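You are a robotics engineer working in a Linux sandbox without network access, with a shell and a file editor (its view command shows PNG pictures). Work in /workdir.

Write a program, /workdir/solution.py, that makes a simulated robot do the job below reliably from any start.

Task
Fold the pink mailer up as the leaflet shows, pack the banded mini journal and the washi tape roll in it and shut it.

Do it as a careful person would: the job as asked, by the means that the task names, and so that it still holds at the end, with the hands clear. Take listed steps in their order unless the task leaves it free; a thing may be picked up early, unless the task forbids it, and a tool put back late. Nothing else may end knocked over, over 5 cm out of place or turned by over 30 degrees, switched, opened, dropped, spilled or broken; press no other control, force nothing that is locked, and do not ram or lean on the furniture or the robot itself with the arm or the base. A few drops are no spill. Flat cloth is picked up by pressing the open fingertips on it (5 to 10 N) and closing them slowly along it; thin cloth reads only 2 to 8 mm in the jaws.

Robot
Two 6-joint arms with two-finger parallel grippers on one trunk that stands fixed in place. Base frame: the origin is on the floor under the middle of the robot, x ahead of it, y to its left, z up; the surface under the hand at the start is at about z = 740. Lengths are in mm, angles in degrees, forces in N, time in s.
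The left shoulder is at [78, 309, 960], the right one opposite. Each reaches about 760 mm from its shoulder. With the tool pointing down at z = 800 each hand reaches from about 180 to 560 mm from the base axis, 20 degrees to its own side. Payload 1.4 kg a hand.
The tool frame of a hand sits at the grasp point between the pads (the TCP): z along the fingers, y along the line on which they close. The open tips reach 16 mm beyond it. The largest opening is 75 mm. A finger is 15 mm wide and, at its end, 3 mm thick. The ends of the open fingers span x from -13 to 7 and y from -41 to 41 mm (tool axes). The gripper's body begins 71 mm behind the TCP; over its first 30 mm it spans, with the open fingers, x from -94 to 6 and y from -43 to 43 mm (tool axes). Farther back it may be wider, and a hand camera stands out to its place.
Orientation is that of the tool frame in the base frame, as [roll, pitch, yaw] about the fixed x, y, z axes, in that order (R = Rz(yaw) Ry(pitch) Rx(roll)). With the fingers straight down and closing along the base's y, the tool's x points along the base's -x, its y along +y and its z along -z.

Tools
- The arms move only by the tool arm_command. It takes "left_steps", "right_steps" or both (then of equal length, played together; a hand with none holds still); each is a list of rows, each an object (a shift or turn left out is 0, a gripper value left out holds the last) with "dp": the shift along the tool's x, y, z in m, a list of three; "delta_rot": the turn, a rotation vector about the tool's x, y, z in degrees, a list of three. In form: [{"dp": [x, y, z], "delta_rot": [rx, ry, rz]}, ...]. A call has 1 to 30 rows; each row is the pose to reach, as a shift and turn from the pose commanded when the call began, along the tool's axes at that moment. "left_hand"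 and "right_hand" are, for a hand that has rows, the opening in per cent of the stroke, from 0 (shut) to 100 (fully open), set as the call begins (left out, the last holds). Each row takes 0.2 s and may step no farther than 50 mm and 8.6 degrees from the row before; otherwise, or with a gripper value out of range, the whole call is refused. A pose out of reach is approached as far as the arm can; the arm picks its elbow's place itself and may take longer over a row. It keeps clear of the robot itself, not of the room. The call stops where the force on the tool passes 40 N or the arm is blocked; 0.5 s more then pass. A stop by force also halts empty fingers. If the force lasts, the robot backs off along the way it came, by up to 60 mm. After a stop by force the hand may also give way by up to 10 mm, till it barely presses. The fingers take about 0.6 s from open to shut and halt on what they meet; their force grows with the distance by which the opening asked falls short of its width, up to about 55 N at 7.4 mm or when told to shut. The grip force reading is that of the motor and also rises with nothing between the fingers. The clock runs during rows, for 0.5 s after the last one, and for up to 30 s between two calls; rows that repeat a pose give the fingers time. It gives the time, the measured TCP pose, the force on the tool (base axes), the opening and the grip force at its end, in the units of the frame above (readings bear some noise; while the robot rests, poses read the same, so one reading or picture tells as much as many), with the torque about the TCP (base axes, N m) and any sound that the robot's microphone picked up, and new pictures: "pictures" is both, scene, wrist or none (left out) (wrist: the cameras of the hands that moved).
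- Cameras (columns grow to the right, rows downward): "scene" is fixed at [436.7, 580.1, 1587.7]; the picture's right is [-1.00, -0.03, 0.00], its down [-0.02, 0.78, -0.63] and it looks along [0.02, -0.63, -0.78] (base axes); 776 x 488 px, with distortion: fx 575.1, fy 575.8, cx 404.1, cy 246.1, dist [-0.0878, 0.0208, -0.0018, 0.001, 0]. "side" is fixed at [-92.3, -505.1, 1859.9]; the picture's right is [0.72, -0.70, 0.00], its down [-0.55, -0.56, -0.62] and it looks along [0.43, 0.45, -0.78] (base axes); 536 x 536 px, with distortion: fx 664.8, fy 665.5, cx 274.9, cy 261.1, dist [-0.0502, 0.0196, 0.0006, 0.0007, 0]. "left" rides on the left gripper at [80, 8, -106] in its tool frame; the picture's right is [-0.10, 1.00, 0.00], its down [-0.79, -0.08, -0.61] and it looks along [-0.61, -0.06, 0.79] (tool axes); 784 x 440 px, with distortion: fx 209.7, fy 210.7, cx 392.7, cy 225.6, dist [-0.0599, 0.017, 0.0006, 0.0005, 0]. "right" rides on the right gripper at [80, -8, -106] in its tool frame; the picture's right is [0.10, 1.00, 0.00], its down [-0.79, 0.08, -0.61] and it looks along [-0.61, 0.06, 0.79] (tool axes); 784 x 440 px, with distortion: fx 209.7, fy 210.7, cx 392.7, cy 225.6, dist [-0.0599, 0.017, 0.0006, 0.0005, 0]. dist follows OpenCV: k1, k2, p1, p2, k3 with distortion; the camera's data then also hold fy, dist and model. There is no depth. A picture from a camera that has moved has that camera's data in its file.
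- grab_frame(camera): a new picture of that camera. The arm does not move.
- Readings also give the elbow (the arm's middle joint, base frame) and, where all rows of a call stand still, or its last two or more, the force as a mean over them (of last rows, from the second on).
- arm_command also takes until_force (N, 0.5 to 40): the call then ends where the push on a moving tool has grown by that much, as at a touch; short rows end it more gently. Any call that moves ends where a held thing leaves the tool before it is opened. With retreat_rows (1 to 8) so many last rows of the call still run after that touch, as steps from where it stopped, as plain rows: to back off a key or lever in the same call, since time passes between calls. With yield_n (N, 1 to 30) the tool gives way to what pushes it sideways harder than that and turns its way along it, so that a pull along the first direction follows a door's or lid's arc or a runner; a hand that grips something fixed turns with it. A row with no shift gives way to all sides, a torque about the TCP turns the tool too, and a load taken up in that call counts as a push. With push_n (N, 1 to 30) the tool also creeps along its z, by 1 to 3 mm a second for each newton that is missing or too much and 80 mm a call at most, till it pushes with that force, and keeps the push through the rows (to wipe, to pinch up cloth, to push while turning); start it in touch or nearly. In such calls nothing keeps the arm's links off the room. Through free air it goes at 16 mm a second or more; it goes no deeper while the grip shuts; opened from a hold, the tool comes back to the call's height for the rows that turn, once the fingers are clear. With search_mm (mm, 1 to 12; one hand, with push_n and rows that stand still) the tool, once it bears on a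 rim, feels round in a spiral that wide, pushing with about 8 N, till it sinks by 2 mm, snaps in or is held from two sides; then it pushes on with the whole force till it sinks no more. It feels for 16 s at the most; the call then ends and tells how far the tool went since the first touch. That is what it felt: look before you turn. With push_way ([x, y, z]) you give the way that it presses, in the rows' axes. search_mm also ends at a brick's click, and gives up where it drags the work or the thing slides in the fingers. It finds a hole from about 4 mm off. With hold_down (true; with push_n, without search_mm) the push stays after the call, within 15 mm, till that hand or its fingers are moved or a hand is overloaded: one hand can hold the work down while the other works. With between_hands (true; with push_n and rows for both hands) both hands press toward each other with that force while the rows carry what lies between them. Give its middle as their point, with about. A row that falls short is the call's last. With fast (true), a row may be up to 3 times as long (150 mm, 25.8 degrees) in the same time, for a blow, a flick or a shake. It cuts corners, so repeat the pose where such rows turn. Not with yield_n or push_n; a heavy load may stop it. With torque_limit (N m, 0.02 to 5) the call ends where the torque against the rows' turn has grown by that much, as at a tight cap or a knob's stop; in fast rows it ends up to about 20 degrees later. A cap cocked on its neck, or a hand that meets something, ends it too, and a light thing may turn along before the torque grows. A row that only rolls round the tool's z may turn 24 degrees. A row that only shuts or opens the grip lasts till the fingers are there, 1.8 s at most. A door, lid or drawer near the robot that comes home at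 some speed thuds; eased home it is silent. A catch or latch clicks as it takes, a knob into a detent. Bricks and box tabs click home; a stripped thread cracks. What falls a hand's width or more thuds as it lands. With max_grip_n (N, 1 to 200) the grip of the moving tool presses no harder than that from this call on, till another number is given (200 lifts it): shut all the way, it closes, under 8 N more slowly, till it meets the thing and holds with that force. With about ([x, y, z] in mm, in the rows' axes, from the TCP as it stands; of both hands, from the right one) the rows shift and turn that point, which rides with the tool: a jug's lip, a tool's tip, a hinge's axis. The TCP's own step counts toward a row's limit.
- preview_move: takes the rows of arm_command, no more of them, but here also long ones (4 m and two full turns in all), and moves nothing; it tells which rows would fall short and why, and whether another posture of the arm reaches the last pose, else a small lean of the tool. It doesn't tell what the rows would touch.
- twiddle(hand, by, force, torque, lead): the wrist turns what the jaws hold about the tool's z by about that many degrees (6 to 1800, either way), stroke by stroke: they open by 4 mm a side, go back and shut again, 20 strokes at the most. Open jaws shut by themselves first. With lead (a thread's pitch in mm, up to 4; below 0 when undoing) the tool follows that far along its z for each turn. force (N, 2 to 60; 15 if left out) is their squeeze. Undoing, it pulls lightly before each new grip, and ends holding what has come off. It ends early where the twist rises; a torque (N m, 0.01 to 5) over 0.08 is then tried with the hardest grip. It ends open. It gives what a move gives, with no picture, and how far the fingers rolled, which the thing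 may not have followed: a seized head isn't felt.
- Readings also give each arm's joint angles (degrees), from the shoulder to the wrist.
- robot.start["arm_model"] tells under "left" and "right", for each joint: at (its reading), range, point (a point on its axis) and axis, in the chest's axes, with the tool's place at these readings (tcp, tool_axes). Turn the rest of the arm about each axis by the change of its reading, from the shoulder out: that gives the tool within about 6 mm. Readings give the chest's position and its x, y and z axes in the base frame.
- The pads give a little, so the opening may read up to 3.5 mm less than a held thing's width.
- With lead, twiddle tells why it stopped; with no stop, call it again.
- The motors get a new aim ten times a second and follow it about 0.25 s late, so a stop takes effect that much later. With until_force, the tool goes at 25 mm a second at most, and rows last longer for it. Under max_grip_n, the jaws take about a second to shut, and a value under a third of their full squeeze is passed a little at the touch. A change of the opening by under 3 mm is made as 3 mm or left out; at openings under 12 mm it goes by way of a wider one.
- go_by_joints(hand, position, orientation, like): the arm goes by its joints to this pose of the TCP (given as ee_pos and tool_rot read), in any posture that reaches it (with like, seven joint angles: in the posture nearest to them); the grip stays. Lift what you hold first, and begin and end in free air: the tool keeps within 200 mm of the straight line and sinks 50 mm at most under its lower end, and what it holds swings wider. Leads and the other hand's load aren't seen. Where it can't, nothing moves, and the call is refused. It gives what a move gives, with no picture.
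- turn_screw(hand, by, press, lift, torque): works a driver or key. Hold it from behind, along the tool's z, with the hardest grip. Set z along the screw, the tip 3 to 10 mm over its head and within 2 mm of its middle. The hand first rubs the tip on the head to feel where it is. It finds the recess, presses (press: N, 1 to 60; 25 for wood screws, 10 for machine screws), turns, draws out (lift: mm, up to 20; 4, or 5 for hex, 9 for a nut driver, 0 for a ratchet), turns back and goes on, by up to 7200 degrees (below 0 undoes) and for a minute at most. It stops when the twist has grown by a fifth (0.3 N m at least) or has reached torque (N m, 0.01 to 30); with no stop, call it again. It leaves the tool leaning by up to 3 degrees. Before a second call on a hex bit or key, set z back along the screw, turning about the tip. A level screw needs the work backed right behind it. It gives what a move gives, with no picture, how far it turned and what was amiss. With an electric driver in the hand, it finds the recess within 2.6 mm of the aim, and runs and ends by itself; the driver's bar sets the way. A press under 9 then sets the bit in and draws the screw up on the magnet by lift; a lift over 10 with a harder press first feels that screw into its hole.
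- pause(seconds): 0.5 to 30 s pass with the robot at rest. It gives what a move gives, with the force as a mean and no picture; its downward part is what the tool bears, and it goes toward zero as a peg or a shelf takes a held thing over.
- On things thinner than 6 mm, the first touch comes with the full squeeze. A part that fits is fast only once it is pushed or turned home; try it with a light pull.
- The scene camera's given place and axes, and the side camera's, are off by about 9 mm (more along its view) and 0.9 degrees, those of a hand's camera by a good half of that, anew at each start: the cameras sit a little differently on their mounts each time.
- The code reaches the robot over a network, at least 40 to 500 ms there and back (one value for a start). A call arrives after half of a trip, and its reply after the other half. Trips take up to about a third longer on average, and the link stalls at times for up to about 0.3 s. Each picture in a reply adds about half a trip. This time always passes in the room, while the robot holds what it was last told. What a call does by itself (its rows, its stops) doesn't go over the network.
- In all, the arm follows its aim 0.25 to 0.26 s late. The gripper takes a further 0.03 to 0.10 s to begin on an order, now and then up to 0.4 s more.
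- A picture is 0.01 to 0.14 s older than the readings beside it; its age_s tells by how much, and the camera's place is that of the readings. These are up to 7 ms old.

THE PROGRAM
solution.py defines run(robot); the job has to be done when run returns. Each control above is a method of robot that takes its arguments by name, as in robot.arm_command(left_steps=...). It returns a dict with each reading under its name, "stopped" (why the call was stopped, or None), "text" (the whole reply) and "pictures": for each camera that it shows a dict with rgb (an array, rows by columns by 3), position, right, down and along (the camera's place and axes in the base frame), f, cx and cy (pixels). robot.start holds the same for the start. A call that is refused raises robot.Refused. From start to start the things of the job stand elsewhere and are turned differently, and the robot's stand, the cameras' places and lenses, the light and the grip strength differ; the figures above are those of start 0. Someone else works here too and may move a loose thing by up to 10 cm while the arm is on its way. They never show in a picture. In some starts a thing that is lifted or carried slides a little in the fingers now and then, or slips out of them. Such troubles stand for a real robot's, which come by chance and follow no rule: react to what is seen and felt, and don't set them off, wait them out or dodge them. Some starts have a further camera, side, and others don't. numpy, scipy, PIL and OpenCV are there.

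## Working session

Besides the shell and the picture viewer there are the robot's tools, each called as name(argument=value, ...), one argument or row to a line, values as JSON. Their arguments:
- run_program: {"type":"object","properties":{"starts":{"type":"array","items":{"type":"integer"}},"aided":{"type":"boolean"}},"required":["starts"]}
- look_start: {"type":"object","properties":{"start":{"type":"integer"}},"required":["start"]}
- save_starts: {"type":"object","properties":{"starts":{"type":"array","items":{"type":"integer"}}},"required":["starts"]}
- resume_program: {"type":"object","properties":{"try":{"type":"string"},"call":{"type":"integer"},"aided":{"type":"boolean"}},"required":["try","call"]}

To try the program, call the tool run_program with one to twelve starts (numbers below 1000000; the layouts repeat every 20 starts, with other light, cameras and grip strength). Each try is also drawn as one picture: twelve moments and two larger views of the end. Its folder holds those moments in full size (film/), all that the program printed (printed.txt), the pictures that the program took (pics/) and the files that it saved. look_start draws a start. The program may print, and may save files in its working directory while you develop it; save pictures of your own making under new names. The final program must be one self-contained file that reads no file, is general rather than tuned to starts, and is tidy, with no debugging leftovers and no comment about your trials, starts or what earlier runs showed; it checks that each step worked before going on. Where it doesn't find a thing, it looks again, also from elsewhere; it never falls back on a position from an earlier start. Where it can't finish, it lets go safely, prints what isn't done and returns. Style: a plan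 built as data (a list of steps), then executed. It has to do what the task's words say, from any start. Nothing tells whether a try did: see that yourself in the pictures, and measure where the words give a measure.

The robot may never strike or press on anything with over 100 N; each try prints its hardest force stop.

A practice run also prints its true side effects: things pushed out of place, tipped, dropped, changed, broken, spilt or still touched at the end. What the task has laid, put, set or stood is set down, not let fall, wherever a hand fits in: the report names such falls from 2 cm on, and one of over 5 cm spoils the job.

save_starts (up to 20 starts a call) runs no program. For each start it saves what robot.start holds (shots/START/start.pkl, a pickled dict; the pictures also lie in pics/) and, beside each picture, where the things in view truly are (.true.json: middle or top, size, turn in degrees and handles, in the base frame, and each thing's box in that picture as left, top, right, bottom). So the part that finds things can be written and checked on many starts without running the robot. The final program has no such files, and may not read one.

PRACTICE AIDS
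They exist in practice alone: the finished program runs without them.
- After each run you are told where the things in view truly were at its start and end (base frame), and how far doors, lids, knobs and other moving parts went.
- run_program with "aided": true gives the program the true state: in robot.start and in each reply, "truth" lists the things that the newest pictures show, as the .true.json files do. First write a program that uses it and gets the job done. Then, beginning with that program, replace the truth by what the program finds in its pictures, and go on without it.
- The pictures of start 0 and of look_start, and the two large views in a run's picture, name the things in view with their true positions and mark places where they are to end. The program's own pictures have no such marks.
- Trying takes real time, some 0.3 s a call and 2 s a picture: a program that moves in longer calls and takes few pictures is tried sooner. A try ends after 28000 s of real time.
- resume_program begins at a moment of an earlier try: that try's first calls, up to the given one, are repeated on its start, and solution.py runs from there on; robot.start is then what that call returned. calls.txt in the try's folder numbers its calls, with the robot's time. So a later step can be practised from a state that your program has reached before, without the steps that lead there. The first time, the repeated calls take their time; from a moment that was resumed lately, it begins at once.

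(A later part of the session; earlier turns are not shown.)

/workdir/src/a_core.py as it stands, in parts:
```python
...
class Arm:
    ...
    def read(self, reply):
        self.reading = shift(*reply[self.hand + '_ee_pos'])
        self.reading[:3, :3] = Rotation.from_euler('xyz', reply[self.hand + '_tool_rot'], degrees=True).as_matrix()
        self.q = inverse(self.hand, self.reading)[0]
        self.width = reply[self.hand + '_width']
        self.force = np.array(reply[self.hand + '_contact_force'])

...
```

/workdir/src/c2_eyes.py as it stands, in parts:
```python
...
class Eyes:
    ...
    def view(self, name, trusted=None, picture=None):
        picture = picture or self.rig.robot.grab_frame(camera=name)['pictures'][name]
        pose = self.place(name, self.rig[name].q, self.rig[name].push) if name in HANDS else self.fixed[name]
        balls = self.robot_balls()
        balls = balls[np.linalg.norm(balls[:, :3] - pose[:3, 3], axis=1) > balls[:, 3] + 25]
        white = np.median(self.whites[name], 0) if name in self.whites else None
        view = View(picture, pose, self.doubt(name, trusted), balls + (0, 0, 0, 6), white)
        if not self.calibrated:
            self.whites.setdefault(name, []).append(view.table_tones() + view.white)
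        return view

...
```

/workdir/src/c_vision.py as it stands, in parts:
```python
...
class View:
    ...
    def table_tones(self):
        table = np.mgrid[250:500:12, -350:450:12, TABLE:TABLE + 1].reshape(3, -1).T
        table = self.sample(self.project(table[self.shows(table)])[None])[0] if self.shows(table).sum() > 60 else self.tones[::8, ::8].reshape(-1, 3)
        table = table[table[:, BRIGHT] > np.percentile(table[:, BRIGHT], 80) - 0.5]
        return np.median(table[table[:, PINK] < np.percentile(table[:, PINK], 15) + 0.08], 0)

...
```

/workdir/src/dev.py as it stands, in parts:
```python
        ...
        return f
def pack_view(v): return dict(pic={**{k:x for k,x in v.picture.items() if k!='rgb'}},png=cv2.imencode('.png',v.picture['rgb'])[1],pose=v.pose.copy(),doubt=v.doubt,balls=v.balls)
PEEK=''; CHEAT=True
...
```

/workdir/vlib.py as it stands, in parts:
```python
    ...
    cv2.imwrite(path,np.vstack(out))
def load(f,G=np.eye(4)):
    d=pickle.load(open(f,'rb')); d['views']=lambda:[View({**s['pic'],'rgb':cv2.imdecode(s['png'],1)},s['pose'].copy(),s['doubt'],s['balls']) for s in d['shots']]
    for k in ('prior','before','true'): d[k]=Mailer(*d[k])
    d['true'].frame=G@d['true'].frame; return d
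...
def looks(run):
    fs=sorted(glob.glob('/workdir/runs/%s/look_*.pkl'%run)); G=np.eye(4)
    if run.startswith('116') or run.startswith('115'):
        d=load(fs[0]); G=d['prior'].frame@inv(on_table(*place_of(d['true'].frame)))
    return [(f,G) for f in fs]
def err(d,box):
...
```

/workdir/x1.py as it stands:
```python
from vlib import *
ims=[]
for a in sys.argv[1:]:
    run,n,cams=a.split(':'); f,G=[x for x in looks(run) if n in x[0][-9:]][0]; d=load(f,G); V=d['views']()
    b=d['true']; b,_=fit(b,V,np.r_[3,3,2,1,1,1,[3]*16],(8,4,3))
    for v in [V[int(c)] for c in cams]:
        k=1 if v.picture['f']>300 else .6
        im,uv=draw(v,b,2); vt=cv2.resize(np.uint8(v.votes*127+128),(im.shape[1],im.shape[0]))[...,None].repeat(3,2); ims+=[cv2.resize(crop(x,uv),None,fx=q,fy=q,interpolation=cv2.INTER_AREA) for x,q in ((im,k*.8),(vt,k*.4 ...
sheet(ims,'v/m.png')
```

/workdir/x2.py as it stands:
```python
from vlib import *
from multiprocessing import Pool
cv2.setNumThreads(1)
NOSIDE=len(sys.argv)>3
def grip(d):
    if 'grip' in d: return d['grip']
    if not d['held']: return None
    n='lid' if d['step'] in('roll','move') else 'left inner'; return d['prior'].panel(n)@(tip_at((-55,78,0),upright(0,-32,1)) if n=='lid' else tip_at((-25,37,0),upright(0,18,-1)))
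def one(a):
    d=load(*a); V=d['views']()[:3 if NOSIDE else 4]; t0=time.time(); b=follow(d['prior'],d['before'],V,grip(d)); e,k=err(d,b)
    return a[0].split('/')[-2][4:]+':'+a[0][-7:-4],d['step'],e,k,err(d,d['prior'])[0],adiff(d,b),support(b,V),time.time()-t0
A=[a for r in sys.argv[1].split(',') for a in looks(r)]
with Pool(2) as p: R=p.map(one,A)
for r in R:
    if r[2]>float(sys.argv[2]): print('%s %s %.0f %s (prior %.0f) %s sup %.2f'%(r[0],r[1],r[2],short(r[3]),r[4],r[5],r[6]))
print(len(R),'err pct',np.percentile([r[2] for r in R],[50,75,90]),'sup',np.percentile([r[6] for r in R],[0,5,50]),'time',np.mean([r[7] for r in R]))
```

```bash
cd /workdir && python3 - <<'E'
p='/workdir/src/c2_eyes.py'; s=open(p).read()
s=s.replace("if name in self.whites else None","if self.calibrated else None").replace("append(view.table_tones() + view.white)","append(view.white)")
open(p,'w').write(s)
p='/workdir/src/dev.py'; s=open(p).read()
s=s.replace("balls=v.balls)","balls=v.balls,white=v.white)")
open(p,'w').write(s)
p='/workdir/vlib.py'; s=open(p).read()
s=s.replace("def load(f,G=np.eye(4)):","def load(f,G=np.eye(4),W=[None]*4):").replace("s['balls']) for s in d['shots']]","s['balls'],s.get('white',w)) for s,w in zip(d['shots'],W)]").replace("    return [(f,G) for f in fs]","    W=np.median([[v.white for v in load(f)['views']()] for f in fs[:3]],0)\n    return [(f,G,W) for f in fs]")
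open(p,'w').write(s)
E
sed -i 's/f,G=\[x for x in looks(run) if n in x\[0\]\[-9:\]\]\[0\]; d=load(f,G)/d=load(*[x for x in looks(run) if n in x[0][-9:]][0])/' x1.py
export OMP_NUM_THREADS=1 OPENBLAS_NUM_THREADS=1; python3 x2.py 116_start0,116_start3,116_start13,116_start16 6;  python3 x2.py 116_start0,116_start3,116_start13,116_start16 7 noside
```

```text
start0:568 pack1 51 li (prior 63) lid=6(11) lt=54(75) li=64(97) rt=95(81) ri=84(99) sup 0.89
start3:420 stand2 10 li (prior 72) lo=30(24) lt=17(37) sup 0.86
start3:468 roll2 6 ri (prior 129) lfe=84(88) lbe=85(89) lt=17(39) li=7(-11) rt=95(76) ri=85(100) sup 0.96
start3:669 shut 6 lid (prior 91) flap=58(65) rt=94(90) sup 0.84
start3:677 end 7 ro (prior 6) ro=90(96) sup 0.96
start13:178 back 6 lbe (prior 7) lbe=-9(-2) sup 0.88
start16:417 lfe 6 lfe (prior 6) lfe=89(82) sup 0.94
start16:447 stand2 20 li (prior 76) lid=9(14) lfe=89(83) lo=32(22) lt=5(43) sup 0.72
start16:632 wing2 51 rw (prior 48) lo=21(17) rw=20(86) sup 0.82
start16:673 bend 308 li (prior 461) lid=7(14) flap=-1(86) lw=87(-6) lt=3(44) sup 0.13
170 err pct [2.47 3.34 4.57] sup [0.13 0.86 0.94] time 0.20823189090279973
start0:431 lfe 7 lid (prior 7)  sup 0.92
start0:461 lift 16 li (prior 9) lt=53(46) sup 0.85
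start0:568 pack1 50 li (prior 63) lt=54(75) li=64(97) rt=95(81) ri=84(99) sup 0.90
start3:420 stand2 63 li (prior 72) lo=30(44) lt=17(47) sup 0.77
start3:669 shut 22 flap (prior 91) flap=58(83) rt=94(89) sup 0.84
start16:447 stand2 94 li (prior 76) lid=9(19) lfe=89(83) lo=32(58) lt=5(48) sup 0.73
start16:632 wing2 44 rw (prior 48) rw=20(76) sup 0.88
start16:673 bend 321 li (prior 461) lid=7(14) flap=-1(120) ro=90(47) sup 0.08
170 err pct [2.76 3.9  5.44] sup [0.08 0.83 0.94] time 0.16193112625795253
```

```bash
cd /workdir; ls; wc -l src/*; cat go.sh; cat mk.sh
```

```text
D2.pkl
a2.py
a2b.py
a3.py
box.py
c1.py
c2.py
c3.py
c4.py
c5.py
cal0.pkl
cal13.pkl
common.py
dry.py
e.py
e1.py
e10.py
e11.py
e12.py
e13.py
e14.py
e15.py
e16.py
e17.py
e18.py
e19.py
e2.py
e20.py
e21.py
e22.py
e23.py
e24.py
e25.py
e26.py
e27.py
e28.py
e29.py
e3.py
e30.py
e31.py
e32.py
e33.py
e34.py
e35.py
e36.py
e37.py
e4.py
e5.py
e6.py
e7.py
e8.py
e9.py
err0.pkl
err13.pkl
explib.py
feas.py
feas2.py
g1.py
geo.py
go.sh
guardS.pkl
kin.py
l1.py
l10.py
l2.py
l3.py
l4.py
l5.py
l6.py
l7.py
l8.py
l9.py
lay.py
layouts.pkl
lib0.py
mk.sh
mont.py
o1.py
o10.py
o11.py
o2.py
o3.py
o4.py
o5.py
o6.py
o7.py
o8.py
o9.py
ol.py
opt.py
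pics
plan.py
prof.py
rect.py
runs
s1.py
s10.py
s11.py
s12.py
s13.py
s14.py
s15.py
s16.py
s17.py
s18.py
s19.py
s2.py
s20.py
s21.py
s22.py
s3.py
s4.py
s5.py
s6.py
s7.py
s8.py
s9.py
scan.py
scoopkeys.pkl
shots
solution.py
src
src_ctx12
src_ctx13a
src_ctx14a
src_ctx7
src_ctx9
start0
t1.py
t2.py
t3.py
t4.py
v
v1.py
vis0.py
vlib.py
w1.py
w2.py
w3.py
w4.py
w5.py
w6.py
x1.py
x2.py
x3.py
xl.py
   381 src/a_core.py
   128 src/b_model.py
    92 src/c2_eyes.py
    76 src/c3_push.py
   400 src/c_vision.py
   140 src/d1_bench.py
   639 src/d_skills.py
    98 src/dev.py
    49 src/e_plan.py
    19 src/old_nick.py
    44 src/old_pry.py
   212 src/old_skills4.py
  2278 total
#!/bin/sh
# go.sh TRY CALL first last [PEEK steps] [extra python]
cd /workdir
if [ "$1" = "-" ]; then st=None; else st="('$1',$2)"; fi
printf "PEEK='$5'\n$6\ndef run(robot): play(robot,$st,'$3','$4')\n" > e.py; ./mk.sh e.py
#!/bin/sh
cd /workdir; cat src/a_core.py src/b_model.py src/c_vision.py src/c2_eyes.py src/c3_push.py src/d1_bench.py src/d_skills.py src/e_plan.py src/dev.py $1 > solution.py; python3 -c "import solution"
```

```bash
cd /workdir; cat src/a_core.py src/b_model.py
```

```text
import re
from collections import namedtuple
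from functools import cached_property
from itertools import product

import cv2
import numpy as np
from scipy.linalg import block_diag, expm
from scipy.spatial import cKDTree
from scipy.spatial.transform import Rotation

TABLE = 740.0
HANDS = ('left', 'right')
SIDE = {'left': -1, 'right': 1}
OTHER = {'left': 'right', 'right': 'left'}


class Trouble(Exception):
    """A step did not go as it should."""


# ---------------------------------------------------------------- frames

def rot(x=0.0, y=0.0, z=0.0):
    """Rigid motion that turns by a rotation vector in degrees."""
    T = np.eye(4)
    T[:3, :3] = cv2.Rodrigues(np.radians([x, y, z]))[0]
    return T


def shift(x=0.0, y=0.0, z=0.0):
    T = np.eye(4)
    T[:3, 3] = x, y, z
    return T


def turn_of(T):
    return np.degrees(Rotation.from_matrix(T[..., :3, :3]).as_rotvec())


def nudged(T, step):
    """T shifted by step[:3] and turned about its own origin by step[3:], both along the outer axes."""
    return shift(*(T[:3, 3] + step[:3])) @ rot(*step[3:]) @ shift(*-T[:3, 3]) @ T


def gap(A, B):
    """The step that nudges A onto B."""
    return np.r_[B[:3, 3] - A[:3, 3], turn_of(B[:3, :3] @ A[:3, :3].T)]


def apply(T, points):
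    return np.asarray(points, float) @ T[:3, :3].T + T[:3, 3]


def on_table(x, y, yaw):
    return shift(x, y, TABLE) @ rot(z=yaw)


def place_of(T):
    return np.array([T[0, 3], T[1, 3], np.degrees(np.arctan2(T[1, 0], T[0, 0]))])


def sin(degrees):
    return np.sin(np.radians(degrees))


def cos(degrees):
    return np.cos(np.radians(degrees))


inv = np.linalg.inv


# ---------------------------------------------------------------- the arms

DOWN = np.diag([-1.0, 1, -1, 1])
JOINT_LOW = np.array([-148, -88, 2, -88, 2, -118.0])
JOINT_HIGH = np.array([173, 118, 175, 88, 178, 118.0])
JOINT_REST = np.array([0, 0, 90, 90, 90, 0.0])
STIFFNESS = np.array([80, 80, 80, 10, 10, 10.0]) * 1000
FLEX = np.array([0.05, 0.05, 0.05, 0.43, 0.6, 0.43]) / 1000
PIVOTS = np.array([[60, 0, 919.1], [80, 0, 960], [80, 0, 1224], [325, 0, 1284], [325, 0, 1210], [325, 0, 1210]])
TCP_AT_REST = np.array([281, 0, 1043.7])
WRIST = np.array([-44, 0, -166.3])
TIP = np.array([7.0, 0, 16])
BEAM = np.array([[-100, -400, 800], [172, 400, 895]])
STROKE = 75.0


def forward(hand, q):
    """Tool pose at joint angles q, with each joint's pivot and axis."""
    s = -SIDE[hand]
    axes = np.array([[0, 0, -s], [0, 1, 0], [0, 1, 0], [0, 1, 0], [s, 0, 0], [0, 0, s]], float)
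    T, pivots, turned = np.eye(4), [], []
    for pivot, axis, angle in zip(PIVOTS + [0, 300 * s, 0], axes, q - JOINT_REST):
        pivots.append(apply(T, pivot))
        turned.append(T[:3, :3] @ axis)
        T = T @ shift(*pivot) @ rot(*axis * angle) @ shift(*-pivot)
    return T @ shift(*TCP_AT_REST + [0, 300 * s, 0]) @ DOWN, np.array(pivots), np.array(turned)


def inverse(hand, T):
    """Joint angles for tool poses T, and the reach that the arm has to spare there."""
    s = -SIDE[hand]
    R = T[..., :3, :3]
    wrist = T[..., :3, 3] + R @ WRIST - [60, 300 * s, 960]
    swing = np.arctan2(wrist[..., 1], wrist[..., 0])
    c, n = np.cos(swing)[..., None], np.sin(swing)[..., None]
    Q = R @ DOWN[:3, :3]
    out, across = c * Q[..., 0, :] + n * Q[..., 1, :], c * Q[..., 1, :] - n * Q[..., 0, :]
    pitch = np.arctan2(out[..., 2], Q[..., 2, 2])
    x = np.hypot(wrist[..., 0], wrist[..., 1]) - 20 + 74 * np.sin(pitch)
    z = wrist[..., 2] + 74 * np.cos(pitch)
    upper, fore, span = 264, np.hypot(245, 60), np.hypot(x, z)
    bend = np.arccos(np.clip((span ** 2 - upper ** 2 - fore ** 2) / (2 * upper * fore), -1, 1))
    shoulder = np.arctan2(x, z) - np.arctan2(fore * np.sin(bend), upper + fore * np.cos(bend))
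    elbow = bend + np.arctan2(60, 245)
    q = [-s * swing, shoulder, elbow, pitch - shoulder - elbow + np.pi,
         np.pi / 2 - s * np.arcsin(np.clip(across[..., 2], -1, 1)), s * np.arctan2(across[..., 0], across[..., 1])]
    return np.degrees(np.stack(q, -1)), upper + fore - span


def joint_torques(hand, q, push):
    """The torques in N mm with which the joints exert the wrench push, and those that the arm's weight puts on them."""
    T, pivots, axes = forward(hand, q)
    weights = ((12, pivots[1:3].mean(0), 2), (8.3, pivots[2:4].mean(0), 3), (8, pivots[4], 4), (6, apply(T, [-44, 0, -90]), 6))
    moments = sum(np.cross(at - pivots, [0, 0, -weight]) * (np.arange(6) < joints)[:, None] for weight, at, joints in weights)
    return np.sum(axes * (np.cross(T[:3, 3] - pivots, push[:3]) + push[3:]), 1), np.sum(axes * moments, 1)


def hand_shape(width):
    """The gripper, its camera and the wrist as balls (x, y, z, radius) in the tool frame."""
    balls = []
    for z, back, thick in ((14, -2, 3), (7, -11, 4), (0, -20, 5), (-11, -35, 8), (-22, -50, 12), (-33, -98, 15), (-48, -98, 20)):
        r = thick / 2
        for x in np.linspace(back + r, 7 - r, 2 + int((7 - back) / 12)):
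            balls += [(x, s * (width / 2 + r), z - r + 2, r) for s in (-1, 1)]
    balls += [(x, y, -86, 16) for x in np.linspace(-80, -8, 4) for y in np.linspace(-29, 29, 4)]
    balls += [(x, 0, -120, 8) for x in (5, 20, 35, 50, 65)]
    return np.array(balls + [(86, 0, -118, 19), (-44, 0, -125, 34), (-44, 0, -166, 42)])


BULK = hand_shape(STROKE)[-24:]


def arm_shape(hand, q, width):
    T, pivots, axes = forward(hand, q)
    balls = hand_shape(width)
    balls[:, :3] = apply(T, balls[:, :3])
    motor = [np.r_[pivots[4] + axes[4] * -SIDE[hand] * k, 36] for k in (35, 65)]
    forearm = [np.r_[pivots[3] + (pivots[2] - pivots[3]) * k, 40] for k in np.linspace(0, 1, 6)]
    return np.vstack([balls, motor, forearm])


def off_block(points, block):
    """How far points lie outside a block between two corners; below zero inside it."""
    beyond = np.maximum(block[0] - points, points - block[1])
    return np.linalg.norm(np.maximum(beyond, 0), axis=-1) + np.minimum(beyond.max(-1), 0)


def bulk(poses):
    """The balls of the gripper's body, the camera and the wrist at these poses: their places and radii."""
    return np.einsum('...ij,kj->...ki', poses[..., :3, :3], BULK[:, :3]) + poses[..., None, :3, 3], BULK[:, 3]


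def leeways(hand, poses):
    """How easily an arm takes each of these poses, in degrees or the like; below zero it can't."""
    poses = np.asarray(poses)
    (q, spare), (points, radii) = inverse(hand, poses), bulk(poses)
    return np.min([(q - JOINT_LOW).min(-1), (JOINT_HIGH - q).min(-1), spare / 2, (off_block(points, BEAM) - radii).min(-1) / 3], 0)


def leeway(hand, poses):
    return leeways(hand, poses).min()


class Arm:
    """What is known of one arm: its calibration, its last command and its last readings."""

    def __init__(self, hand, reply):
        self.hand = hand
        self.calibrate(np.zeros(18))
        self.lag = np.zeros(6)
        self.read(reply)
        self.forget()
        self.command[:3, :3] = DOWN[:3, :3]

    def calibrate(self, errors):
        """errors: of the arm's foot, of its joints' zeros and of its camera's mount, six of each."""
        foot = shift(*PIVOTS[0] - [0, 300 * SIDE[self.hand], 0])
        self.errors, self.zero = errors, errors[6:12]
        self.foot, self.mount = nudged(foot, errors[:6]) @ inv(foot), nudged(np.eye(4), errors[12:])

    def read(self, reply):
        self.reading = shift(*reply[self.hand + '_ee_pos'])
        self.reading[:3, :3] = Rotation.from_euler('xyz', reply[self.hand + '_tool_rot'], degrees=True).as_matrix()
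        self.q = inverse(self.hand, self.reading)[0]
        self.width = reply[self.hand + '_width']
        self.force = np.array(reply[self.hand + '_contact_force'])

    def forget(self):
        """Take the place where the arm stands as its command."""
        self.push = np.zeros(6)
        self.command, self.aim = self.reading.copy(), self.pose

    def bend(self, q, push):
        exerted, weight = joint_torques(self.hand, q, push)
        return self.zero + FLEX * (weight - exerted)

    def place(self, q, push=np.zeros(6)):
        """Where the tool truly is when the joints read q."""
        return self.foot @ forward(self.hand, q + self.bend(q, push))[0]

    def joints(self, T, push=np.zeros(6)):
        """What the joints read when the tool truly is at T."""
        q = inverse(self.hand, inv(self.foot) @ T)[0]
        return q - self.bend(q, push)

    @property
    def pose(self):
        return self.place(self.q, self.push)

    def pushed(self, force):
        """The waypoint where the tool is aimed, with force added to its push."""
        return self.aim, self.push + pushing(self.aim, force)[1]

    def order(self, aim, push):
        """The command under which the soft joints hold the tool at aim while it exerts the wrench push."""
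        q = self.joints(aim, push)
        q = q + np.degrees(joint_torques(self.hand, q, push)[0] / STIFFNESS) + self.lag
        return forward(self.hand, np.clip(q, JOINT_LOW, JOINT_HIGH))[0]


def pushing(T, force, at=TIP):
    """A waypoint where the tool exerts force (base axes) at its point at."""
    force = np.asarray(force, float)
    return T, np.r_[force, np.cross(T[:3, :3] @ at, force)]


class Rig:
    """Moves the two arms in true base coordinates."""

    def __init__(self, robot):
        self.robot = robot
        self.reply = robot.start
        self.clicks = 0
        self.arms = {hand: Arm(hand, robot.start) for hand in HANDS}

    def __getitem__(self, hand):
        return self.arms[hand]

    def take(self, reply):
        self.reply = reply
        self.clicks += sum(line.count('click') for line in reply['text'].splitlines() if line.startswith('heard'))
        for arm in self.arms.values():
            arm.read(reply)

    def wait(self, seconds):
        self.take(self.robot.pause(seconds=seconds))

    def rows(self, paths, speed, spin):
        """Cut the paths, which have equally many waypoints, into rows (command, aim, push) that keep time."""
        rows = {hand: [(self[hand].command, self[hand].aim, self[hand].push)] for hand in paths}
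        for points in zip(*paths.values()):
            legs, count = {}, 1
            for hand, point in zip(paths, points):
                command, aim, push = rows[hand][-1]
                goal, wrench = point if isinstance(point, tuple) else (point, np.zeros(6))
                step, pace = gap(aim, goal), gap(command, self[hand].order(goal, wrench))
                count = max(np.linalg.norm(step[:3]) / (0.2 * speed), np.linalg.norm(step[3:]) / (0.2 * spin),
                            np.linalg.norm(pace[:3]) / min(40, 8 + 0.2 * speed), np.linalg.norm(pace[3:]) / 7, count)
                legs[hand] = aim, step, push, wrench, gap(self[hand].order(aim, push), command)
            for k in np.linspace(0, 1, int(np.ceil(count)) + 1)[1:]:
                for hand, (aim, step, push, wrench, slack) in legs.items():
                    T, w = nudged(aim, step * k), push + (wrench - push) * k
                    rows[hand].append((nudged(self[hand].order(T, w), slack * (1 - k)), T, w))
        return {hand: part[1:] for hand, part in rows.items()}

    def move(self, paths, speed=100, spin=30, dwell=0, width=None, **options):
        """Follow waypoints {hand: [pose or pushing(...)]} in straight lines; True if nothing stopped the arms."""
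        longest = max(map(len, paths.values()))
        rows = self.rows({hand: path + path[-1:] * (longest - len(path)) for hand, path in paths.items()}, speed, spin)
        count = max(map(len, rows.values()))
        for hand, part in rows.items():
            rows[hand] = part + part[-1:] * dwell
            if width is not None:
                options[hand + '_hand'] = float(np.clip(width / STROKE * 100, 0, 100))
        for first in range(0, count + dwell, 30):
            for hand, part in rows.items():
                steps = [inv(self[hand].command) @ row[0] for row in part[first:first + 30]]
                options[hand + '_steps'] = [{'dp': (D[:3, 3] / 1000).tolist(), 'delta_rot': turn_of(D).tolist()} for D in steps]
            self.take(self.robot.arm_command(**options))
            for hand, part in rows.items():
                self[hand].command, self[hand].aim, self[hand].push = part[first:first + 30][-1]
            why = self.reply['stopped']
            if why or 'out of reach' in self.reply['text']:
                self.recover(rows)
                if why and 'left the tool' in why:
                    done = min(first + int(re.search(r'row (\d+)', why + ' row 1').group(1)), count + dwell) - 1
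                    return self.move({hand: [row[1:] for row in part[done:]] for hand, part in rows.items()}, speed, spin)
                return False
        return True

    def recover(self, moved):
        """After a stop all commands lapse: a hand that stood pressing presses again."""
        lapsed = [arm for arm in self.arms.values() if self.reply['stopped'] or arm.hand in moved]
        pressing = {arm.hand: [(arm.aim, arm.push)] for arm in lapsed if arm.hand not in moved and arm.push.any()}
        for arm in lapsed:
            arm.forget()
        if pressing:
            reply = self.reply
            self.move(pressing, speed=60)
            self.reply = reply

    def learn_lag(self, hand, gain=0.8):
        arm = self[hand]
        miss = arm.joints(arm.aim, arm.push) - arm.q
        arm.lag = np.clip(arm.lag + gain * miss, -5, 5)
        return np.linalg.norm(apply(arm.pose, TIP) - apply(arm.aim, TIP))

    def settle(self, hand, within=1.5):
        """In free air, bring the fingertips to where they are aimed."""
        for _ in range(3):
            if self.learn_lag(hand) < within:
                break
            self.move({hand: [self[hand].aim]})

    def clearance(self, hand, path, things):
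        """At each of the joint angles in path, the room that the arm has from things, the table, the beam and the other arm."""
        other = self[OTHER[hand]]
        far, room = arm_shape(other.hand, inverse(other.hand, other.pose)[0], other.width), []
        for q in path:
            balls = arm_shape(hand, q, self[hand].width)
            at, radius = balls[:, :3], balls[:, 3]
            between = np.linalg.norm(at[:, None] - far[:, :3], axis=2) - far[:, 3] - 15
            room.append(np.min([things(at), at[:, 2] - TABLE - 5, off_block(at, BEAM), between.min(1)] - radius, 1))
        return np.array(room)

    def route(self, hand, goal, things):
        """Joint angles along a way to goal that keeps clear, or at least as clear as its ends are."""
        start, out = self[hand].aim, -SIDE[hand]
        ends = [inverse(hand, T)[0] for T in (start, goal)]
        first, last = self.clearance(hand, ends, things) - 2

        def detours(T):
            moves = [(0, 0, 0), (0, 0, 35), -45 * T[:3, 2], (0, 50 * out, 35), (0, 0, 80), (0, 90 * out, 60), (30, 0, 140),
                     (-50, 60 * out, 120), (20, 140 * out, 120), (0, 60 * out, 220)]
            return [(np.abs(m).sum(), inverse(hand, shift(*m) @ T)[0]) for m in moves if not any(m) or leeway(hand, [shift(*m) @ T]) > 0]

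        best = None
        for (_, a), (_, b) in sorted(product(detours(start), detours(goal)), key=lambda pair: pair[0][0] + pair[1][0]):
            knots = ends[0], a, b, ends[1]
            path = [q for p, r in zip(knots, knots[1:]) for q in np.linspace(p, r, 1 + int(np.ceil(np.abs(r - p).max() / 3)))[1:]]
            path = path or ends[1:]
            gone = np.cumsum(np.abs(np.diff([ends[0]] + path, axis=0)).max(1))[:, None]
            wanted = np.minimum(18, np.minimum(first + gone / 2, last + (gone[-1] - gone) / 2))
            lack = (wanted - self.clearance(hand, path, things)).max()
            if best is None or lack < best[0]:
                best = lack, path
            if lack <= 0:
                break
        (best[0] > 0 or min(*first, *last) < 0) and print('  route lack %.0f' % best[0], first + 2, last + 2)  #dev
        return best[1]

    def travel(self, goals, things, width=None):
        """Take the hands through free air to the poses {hand: pose}; things gives the room round points."""
        paths = {}
        for hand, goal in goals.items():
            if leeway(hand, [goal]) < -4:
                raise Trouble('the %s hand cannot reach its place' % hand)
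            path = [forward(hand, q)[0] for q in self.route(hand, goal, things)]
            paths[hand], last = [], self[hand].aim
            for T, following in zip(path, path[1:] + [None]):
                step = None if following is None else gap(last, following)
                if step is None or np.linalg.norm(step[:3]) > 38 or np.linalg.norm(step[3:]) > 7:
                    paths[hand].append(T)
                    last = T
        if not self.move(paths, speed=200, spin=36, width=width):
            raise Trouble('an arm was stopped on its way')
        for hand in goals:
            self.learn_lag(hand)


# ---------------------------------------------------------------- the mailer
# Its frame: origin in the middle of the floor, x to the right, y toward the lid.
# A panel's frame: x along its crease, y away from it, z out of its inner face.

CARD = 3.0


def crease(x, y, heading):
    return shift(x, y) @ rot(z=heading - 90)


def mirrored(half):
    return half + [(-x, y) for x, y in half[::-1]]


def panel_table():
    """name: (parent, crease in the parent's frame, outline)"""
    ear = [(3.5, 0), (3.5, 45), (6.5, 48), (39.5, 48), (54.5, 22), (56, 0)]
    wing = [(3.5, 0), (6.5, 13), (16.5, 28), (32.5, 41), (45.5, 49.5), (75.5, 49.5), (92.5, 0)]
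    table = {
        'floor': (None, shift(z=CARD / 2), mirrored([(88.3, -51.5), (88.3, 51.5)])),
        'front': ('floor', crease(0, -51.5, -90), mirrored([(85, 0), (85, 57.5), (10, 57.5), (7, 50.5), (2, 47.7)])),
        'back': ('floor', crease(0, 51.5, 90), mirrored([(85, 0), (85, 58)])),
        'lid': ('back', crease(0, 58, 90), mirrored([(77, 0), (77, 100)])),
        'flap': ('lid', crease(0, 100, 90), mirrored([(73, 0), (73, 31.5), (70.3, 41.5), (63, 48.8), (53, 51.5)]))}
    for side, s in SIDE.items():
        out = 90 - 90 * s
        table.update({
            side + ' front ear': ('front', crease(-85 * s, 0, 180 - out), [(s * x, y) for x, y in ear]),
            side + ' back ear': ('back', crease(85 * s, 0, out), [(-s * x, y) for x, y in ear]),
            side + ' wing': ('lid', crease(77 * s, 0, out), [(-s * x, y) for x, y in wing]),
            side + ' outer': ('floor', crease(88.3 * s, 0, out), mirrored([(53, 0), (53, 57.9)])),
            side + ' top': (side + ' outer', crease(0, 57.9, 90), mirrored([(49, 0), (49, 6.9)])),
            side + ' inner': (side + ' top', crease(0, 6.9, 90), mirrored([(49, 0), (45.5, 56.9), (8.5, 56.9), (8.5, 59.9)]))})
    return table


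PANELS = panel_table()
CREASES = [name for name in PANELS if name != 'floor']


def dots_on(outline, step=7):
    outline = np.array(outline, np.float32)
    grid = np.mgrid[-90:91:step, -52:101:step].reshape(2, -1).T
    inside = [p for p in grid if cv2.pointPolygonTest(outline, (float(p[0]), float(p[1])), False) > 0]
    rim = [p for a, b in zip(outline, np.roll(outline, 1, 0)) for p in np.linspace(a, b, 2 + int(np.linalg.norm(b - a) / step))]
    dots = np.array(inside + rim)
    return np.c_[dots, np.zeros(len(dots))]


CORNERS = {name: np.c_[outline, np.zeros(len(outline))] for name, (_, _, outline) in PANELS.items()}
DOTS = {name: dots_on(outline) for name, (_, _, outline) in PANELS.items()}


class Mailer:
    """Where the mailer lies and how far each crease is folded."""

    def __init__(self, frame, angles=None):
        self.frame = frame
        self.angles = dict(angles or dict.fromkeys(CREASES, 0.0))

    def folded(self, changes):
        return Mailer(self.frame, {**self.angles, **changes})

    def placed(self, x, y, yaw, pitch=0, roll=0, lift=0):
        """The same mailer at a stance: its lowest corner is lift above the table."""
        box = Mailer(rot(z=yaw) @ rot(y=roll) @ rot(x=pitch), self.angles)
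        box.frame = shift(x, y, TABLE + CARD / 2 + lift - box.corners()[:, 2].min()) @ box.frame
        return box

    def stance(self):
        pitch, roll, yaw = Rotation.from_matrix(self.frame[:3, :3]).as_euler('xyz', degrees=True)
        return np.array([*self.frame[:2, 3], yaw, pitch, roll, self.corners()[:, 2].min() - TABLE - CARD / 2])

    def toward(self, other, share):
        angles = {name: angle + share * (other.angles[name] - angle) for name, angle in self.angles.items()}
        return Mailer(self.frame, angles).placed(*self.stance() + share * (other.stance() - self.stance()))

    def hinge(self, name):
        """The frame that a panel would have with its own crease flat."""
        parent, place, _ = PANELS[name]
        return (self.frame if parent is None else self.panel(parent)) @ place

    def panel(self, name):
        return self.hinge(name) @ rot(x=self.angles.get(name, 0))

    def panels(self):
        frames = {None: self.frame}
        for name, (parent, place, _) in PANELS.items():
            frames[name] = frames[parent] @ place @ rot(x=self.angles.get(name, 0))
        return frames

    def dots(self, table=DOTS):
        frames = self.panels()
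        return np.vstack([apply(frames[name], table[name]) for name in PANELS])

    def corners(self):
        return self.dots(CORNERS)

    def corners_of(self, name):
        return apply(self.panel(name), CORNERS[name])


def upright(angle, lean, camera):
    """Tool turn in a crease's frame: the fingers lie in the plane at angle about the crease, the wrist
    leans toward the camera's side by lean, and that side is +x or -x."""
    T = np.eye(4)
    T[:3, 2] = -camera * sin(lean), -cos(lean), 0
    T[:3, 0] = camera * cos(lean), -sin(lean), 0
    T[:3, 1] = np.cross(T[:3, 2], T[:3, 0])
    return rot(x=angle) @ T


def leaning(hand, heading, lean, spin=0):
    """Tool turn in the mailer's frame: the wrist leans to the front (heading 0) or to the hand's own side (90);
    the camera is on that side, turned further by spin."""
    return rot(z=heading * SIDE[hand]) @ rot(x=lean) @ rot(z=90 + spin * SIDE[hand]) @ DOWN


def tip_at(point, turn, across=0.0):
    """Tool pose with a fingertip, across off the tool's middle, at point."""
    return shift(*point) @ turn @ shift(*-(TIP + [0, across, 0]))


def polar(along, radius, angle):
    return np.array([along, radius * cos(angle), radius * sin(angle)])
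```

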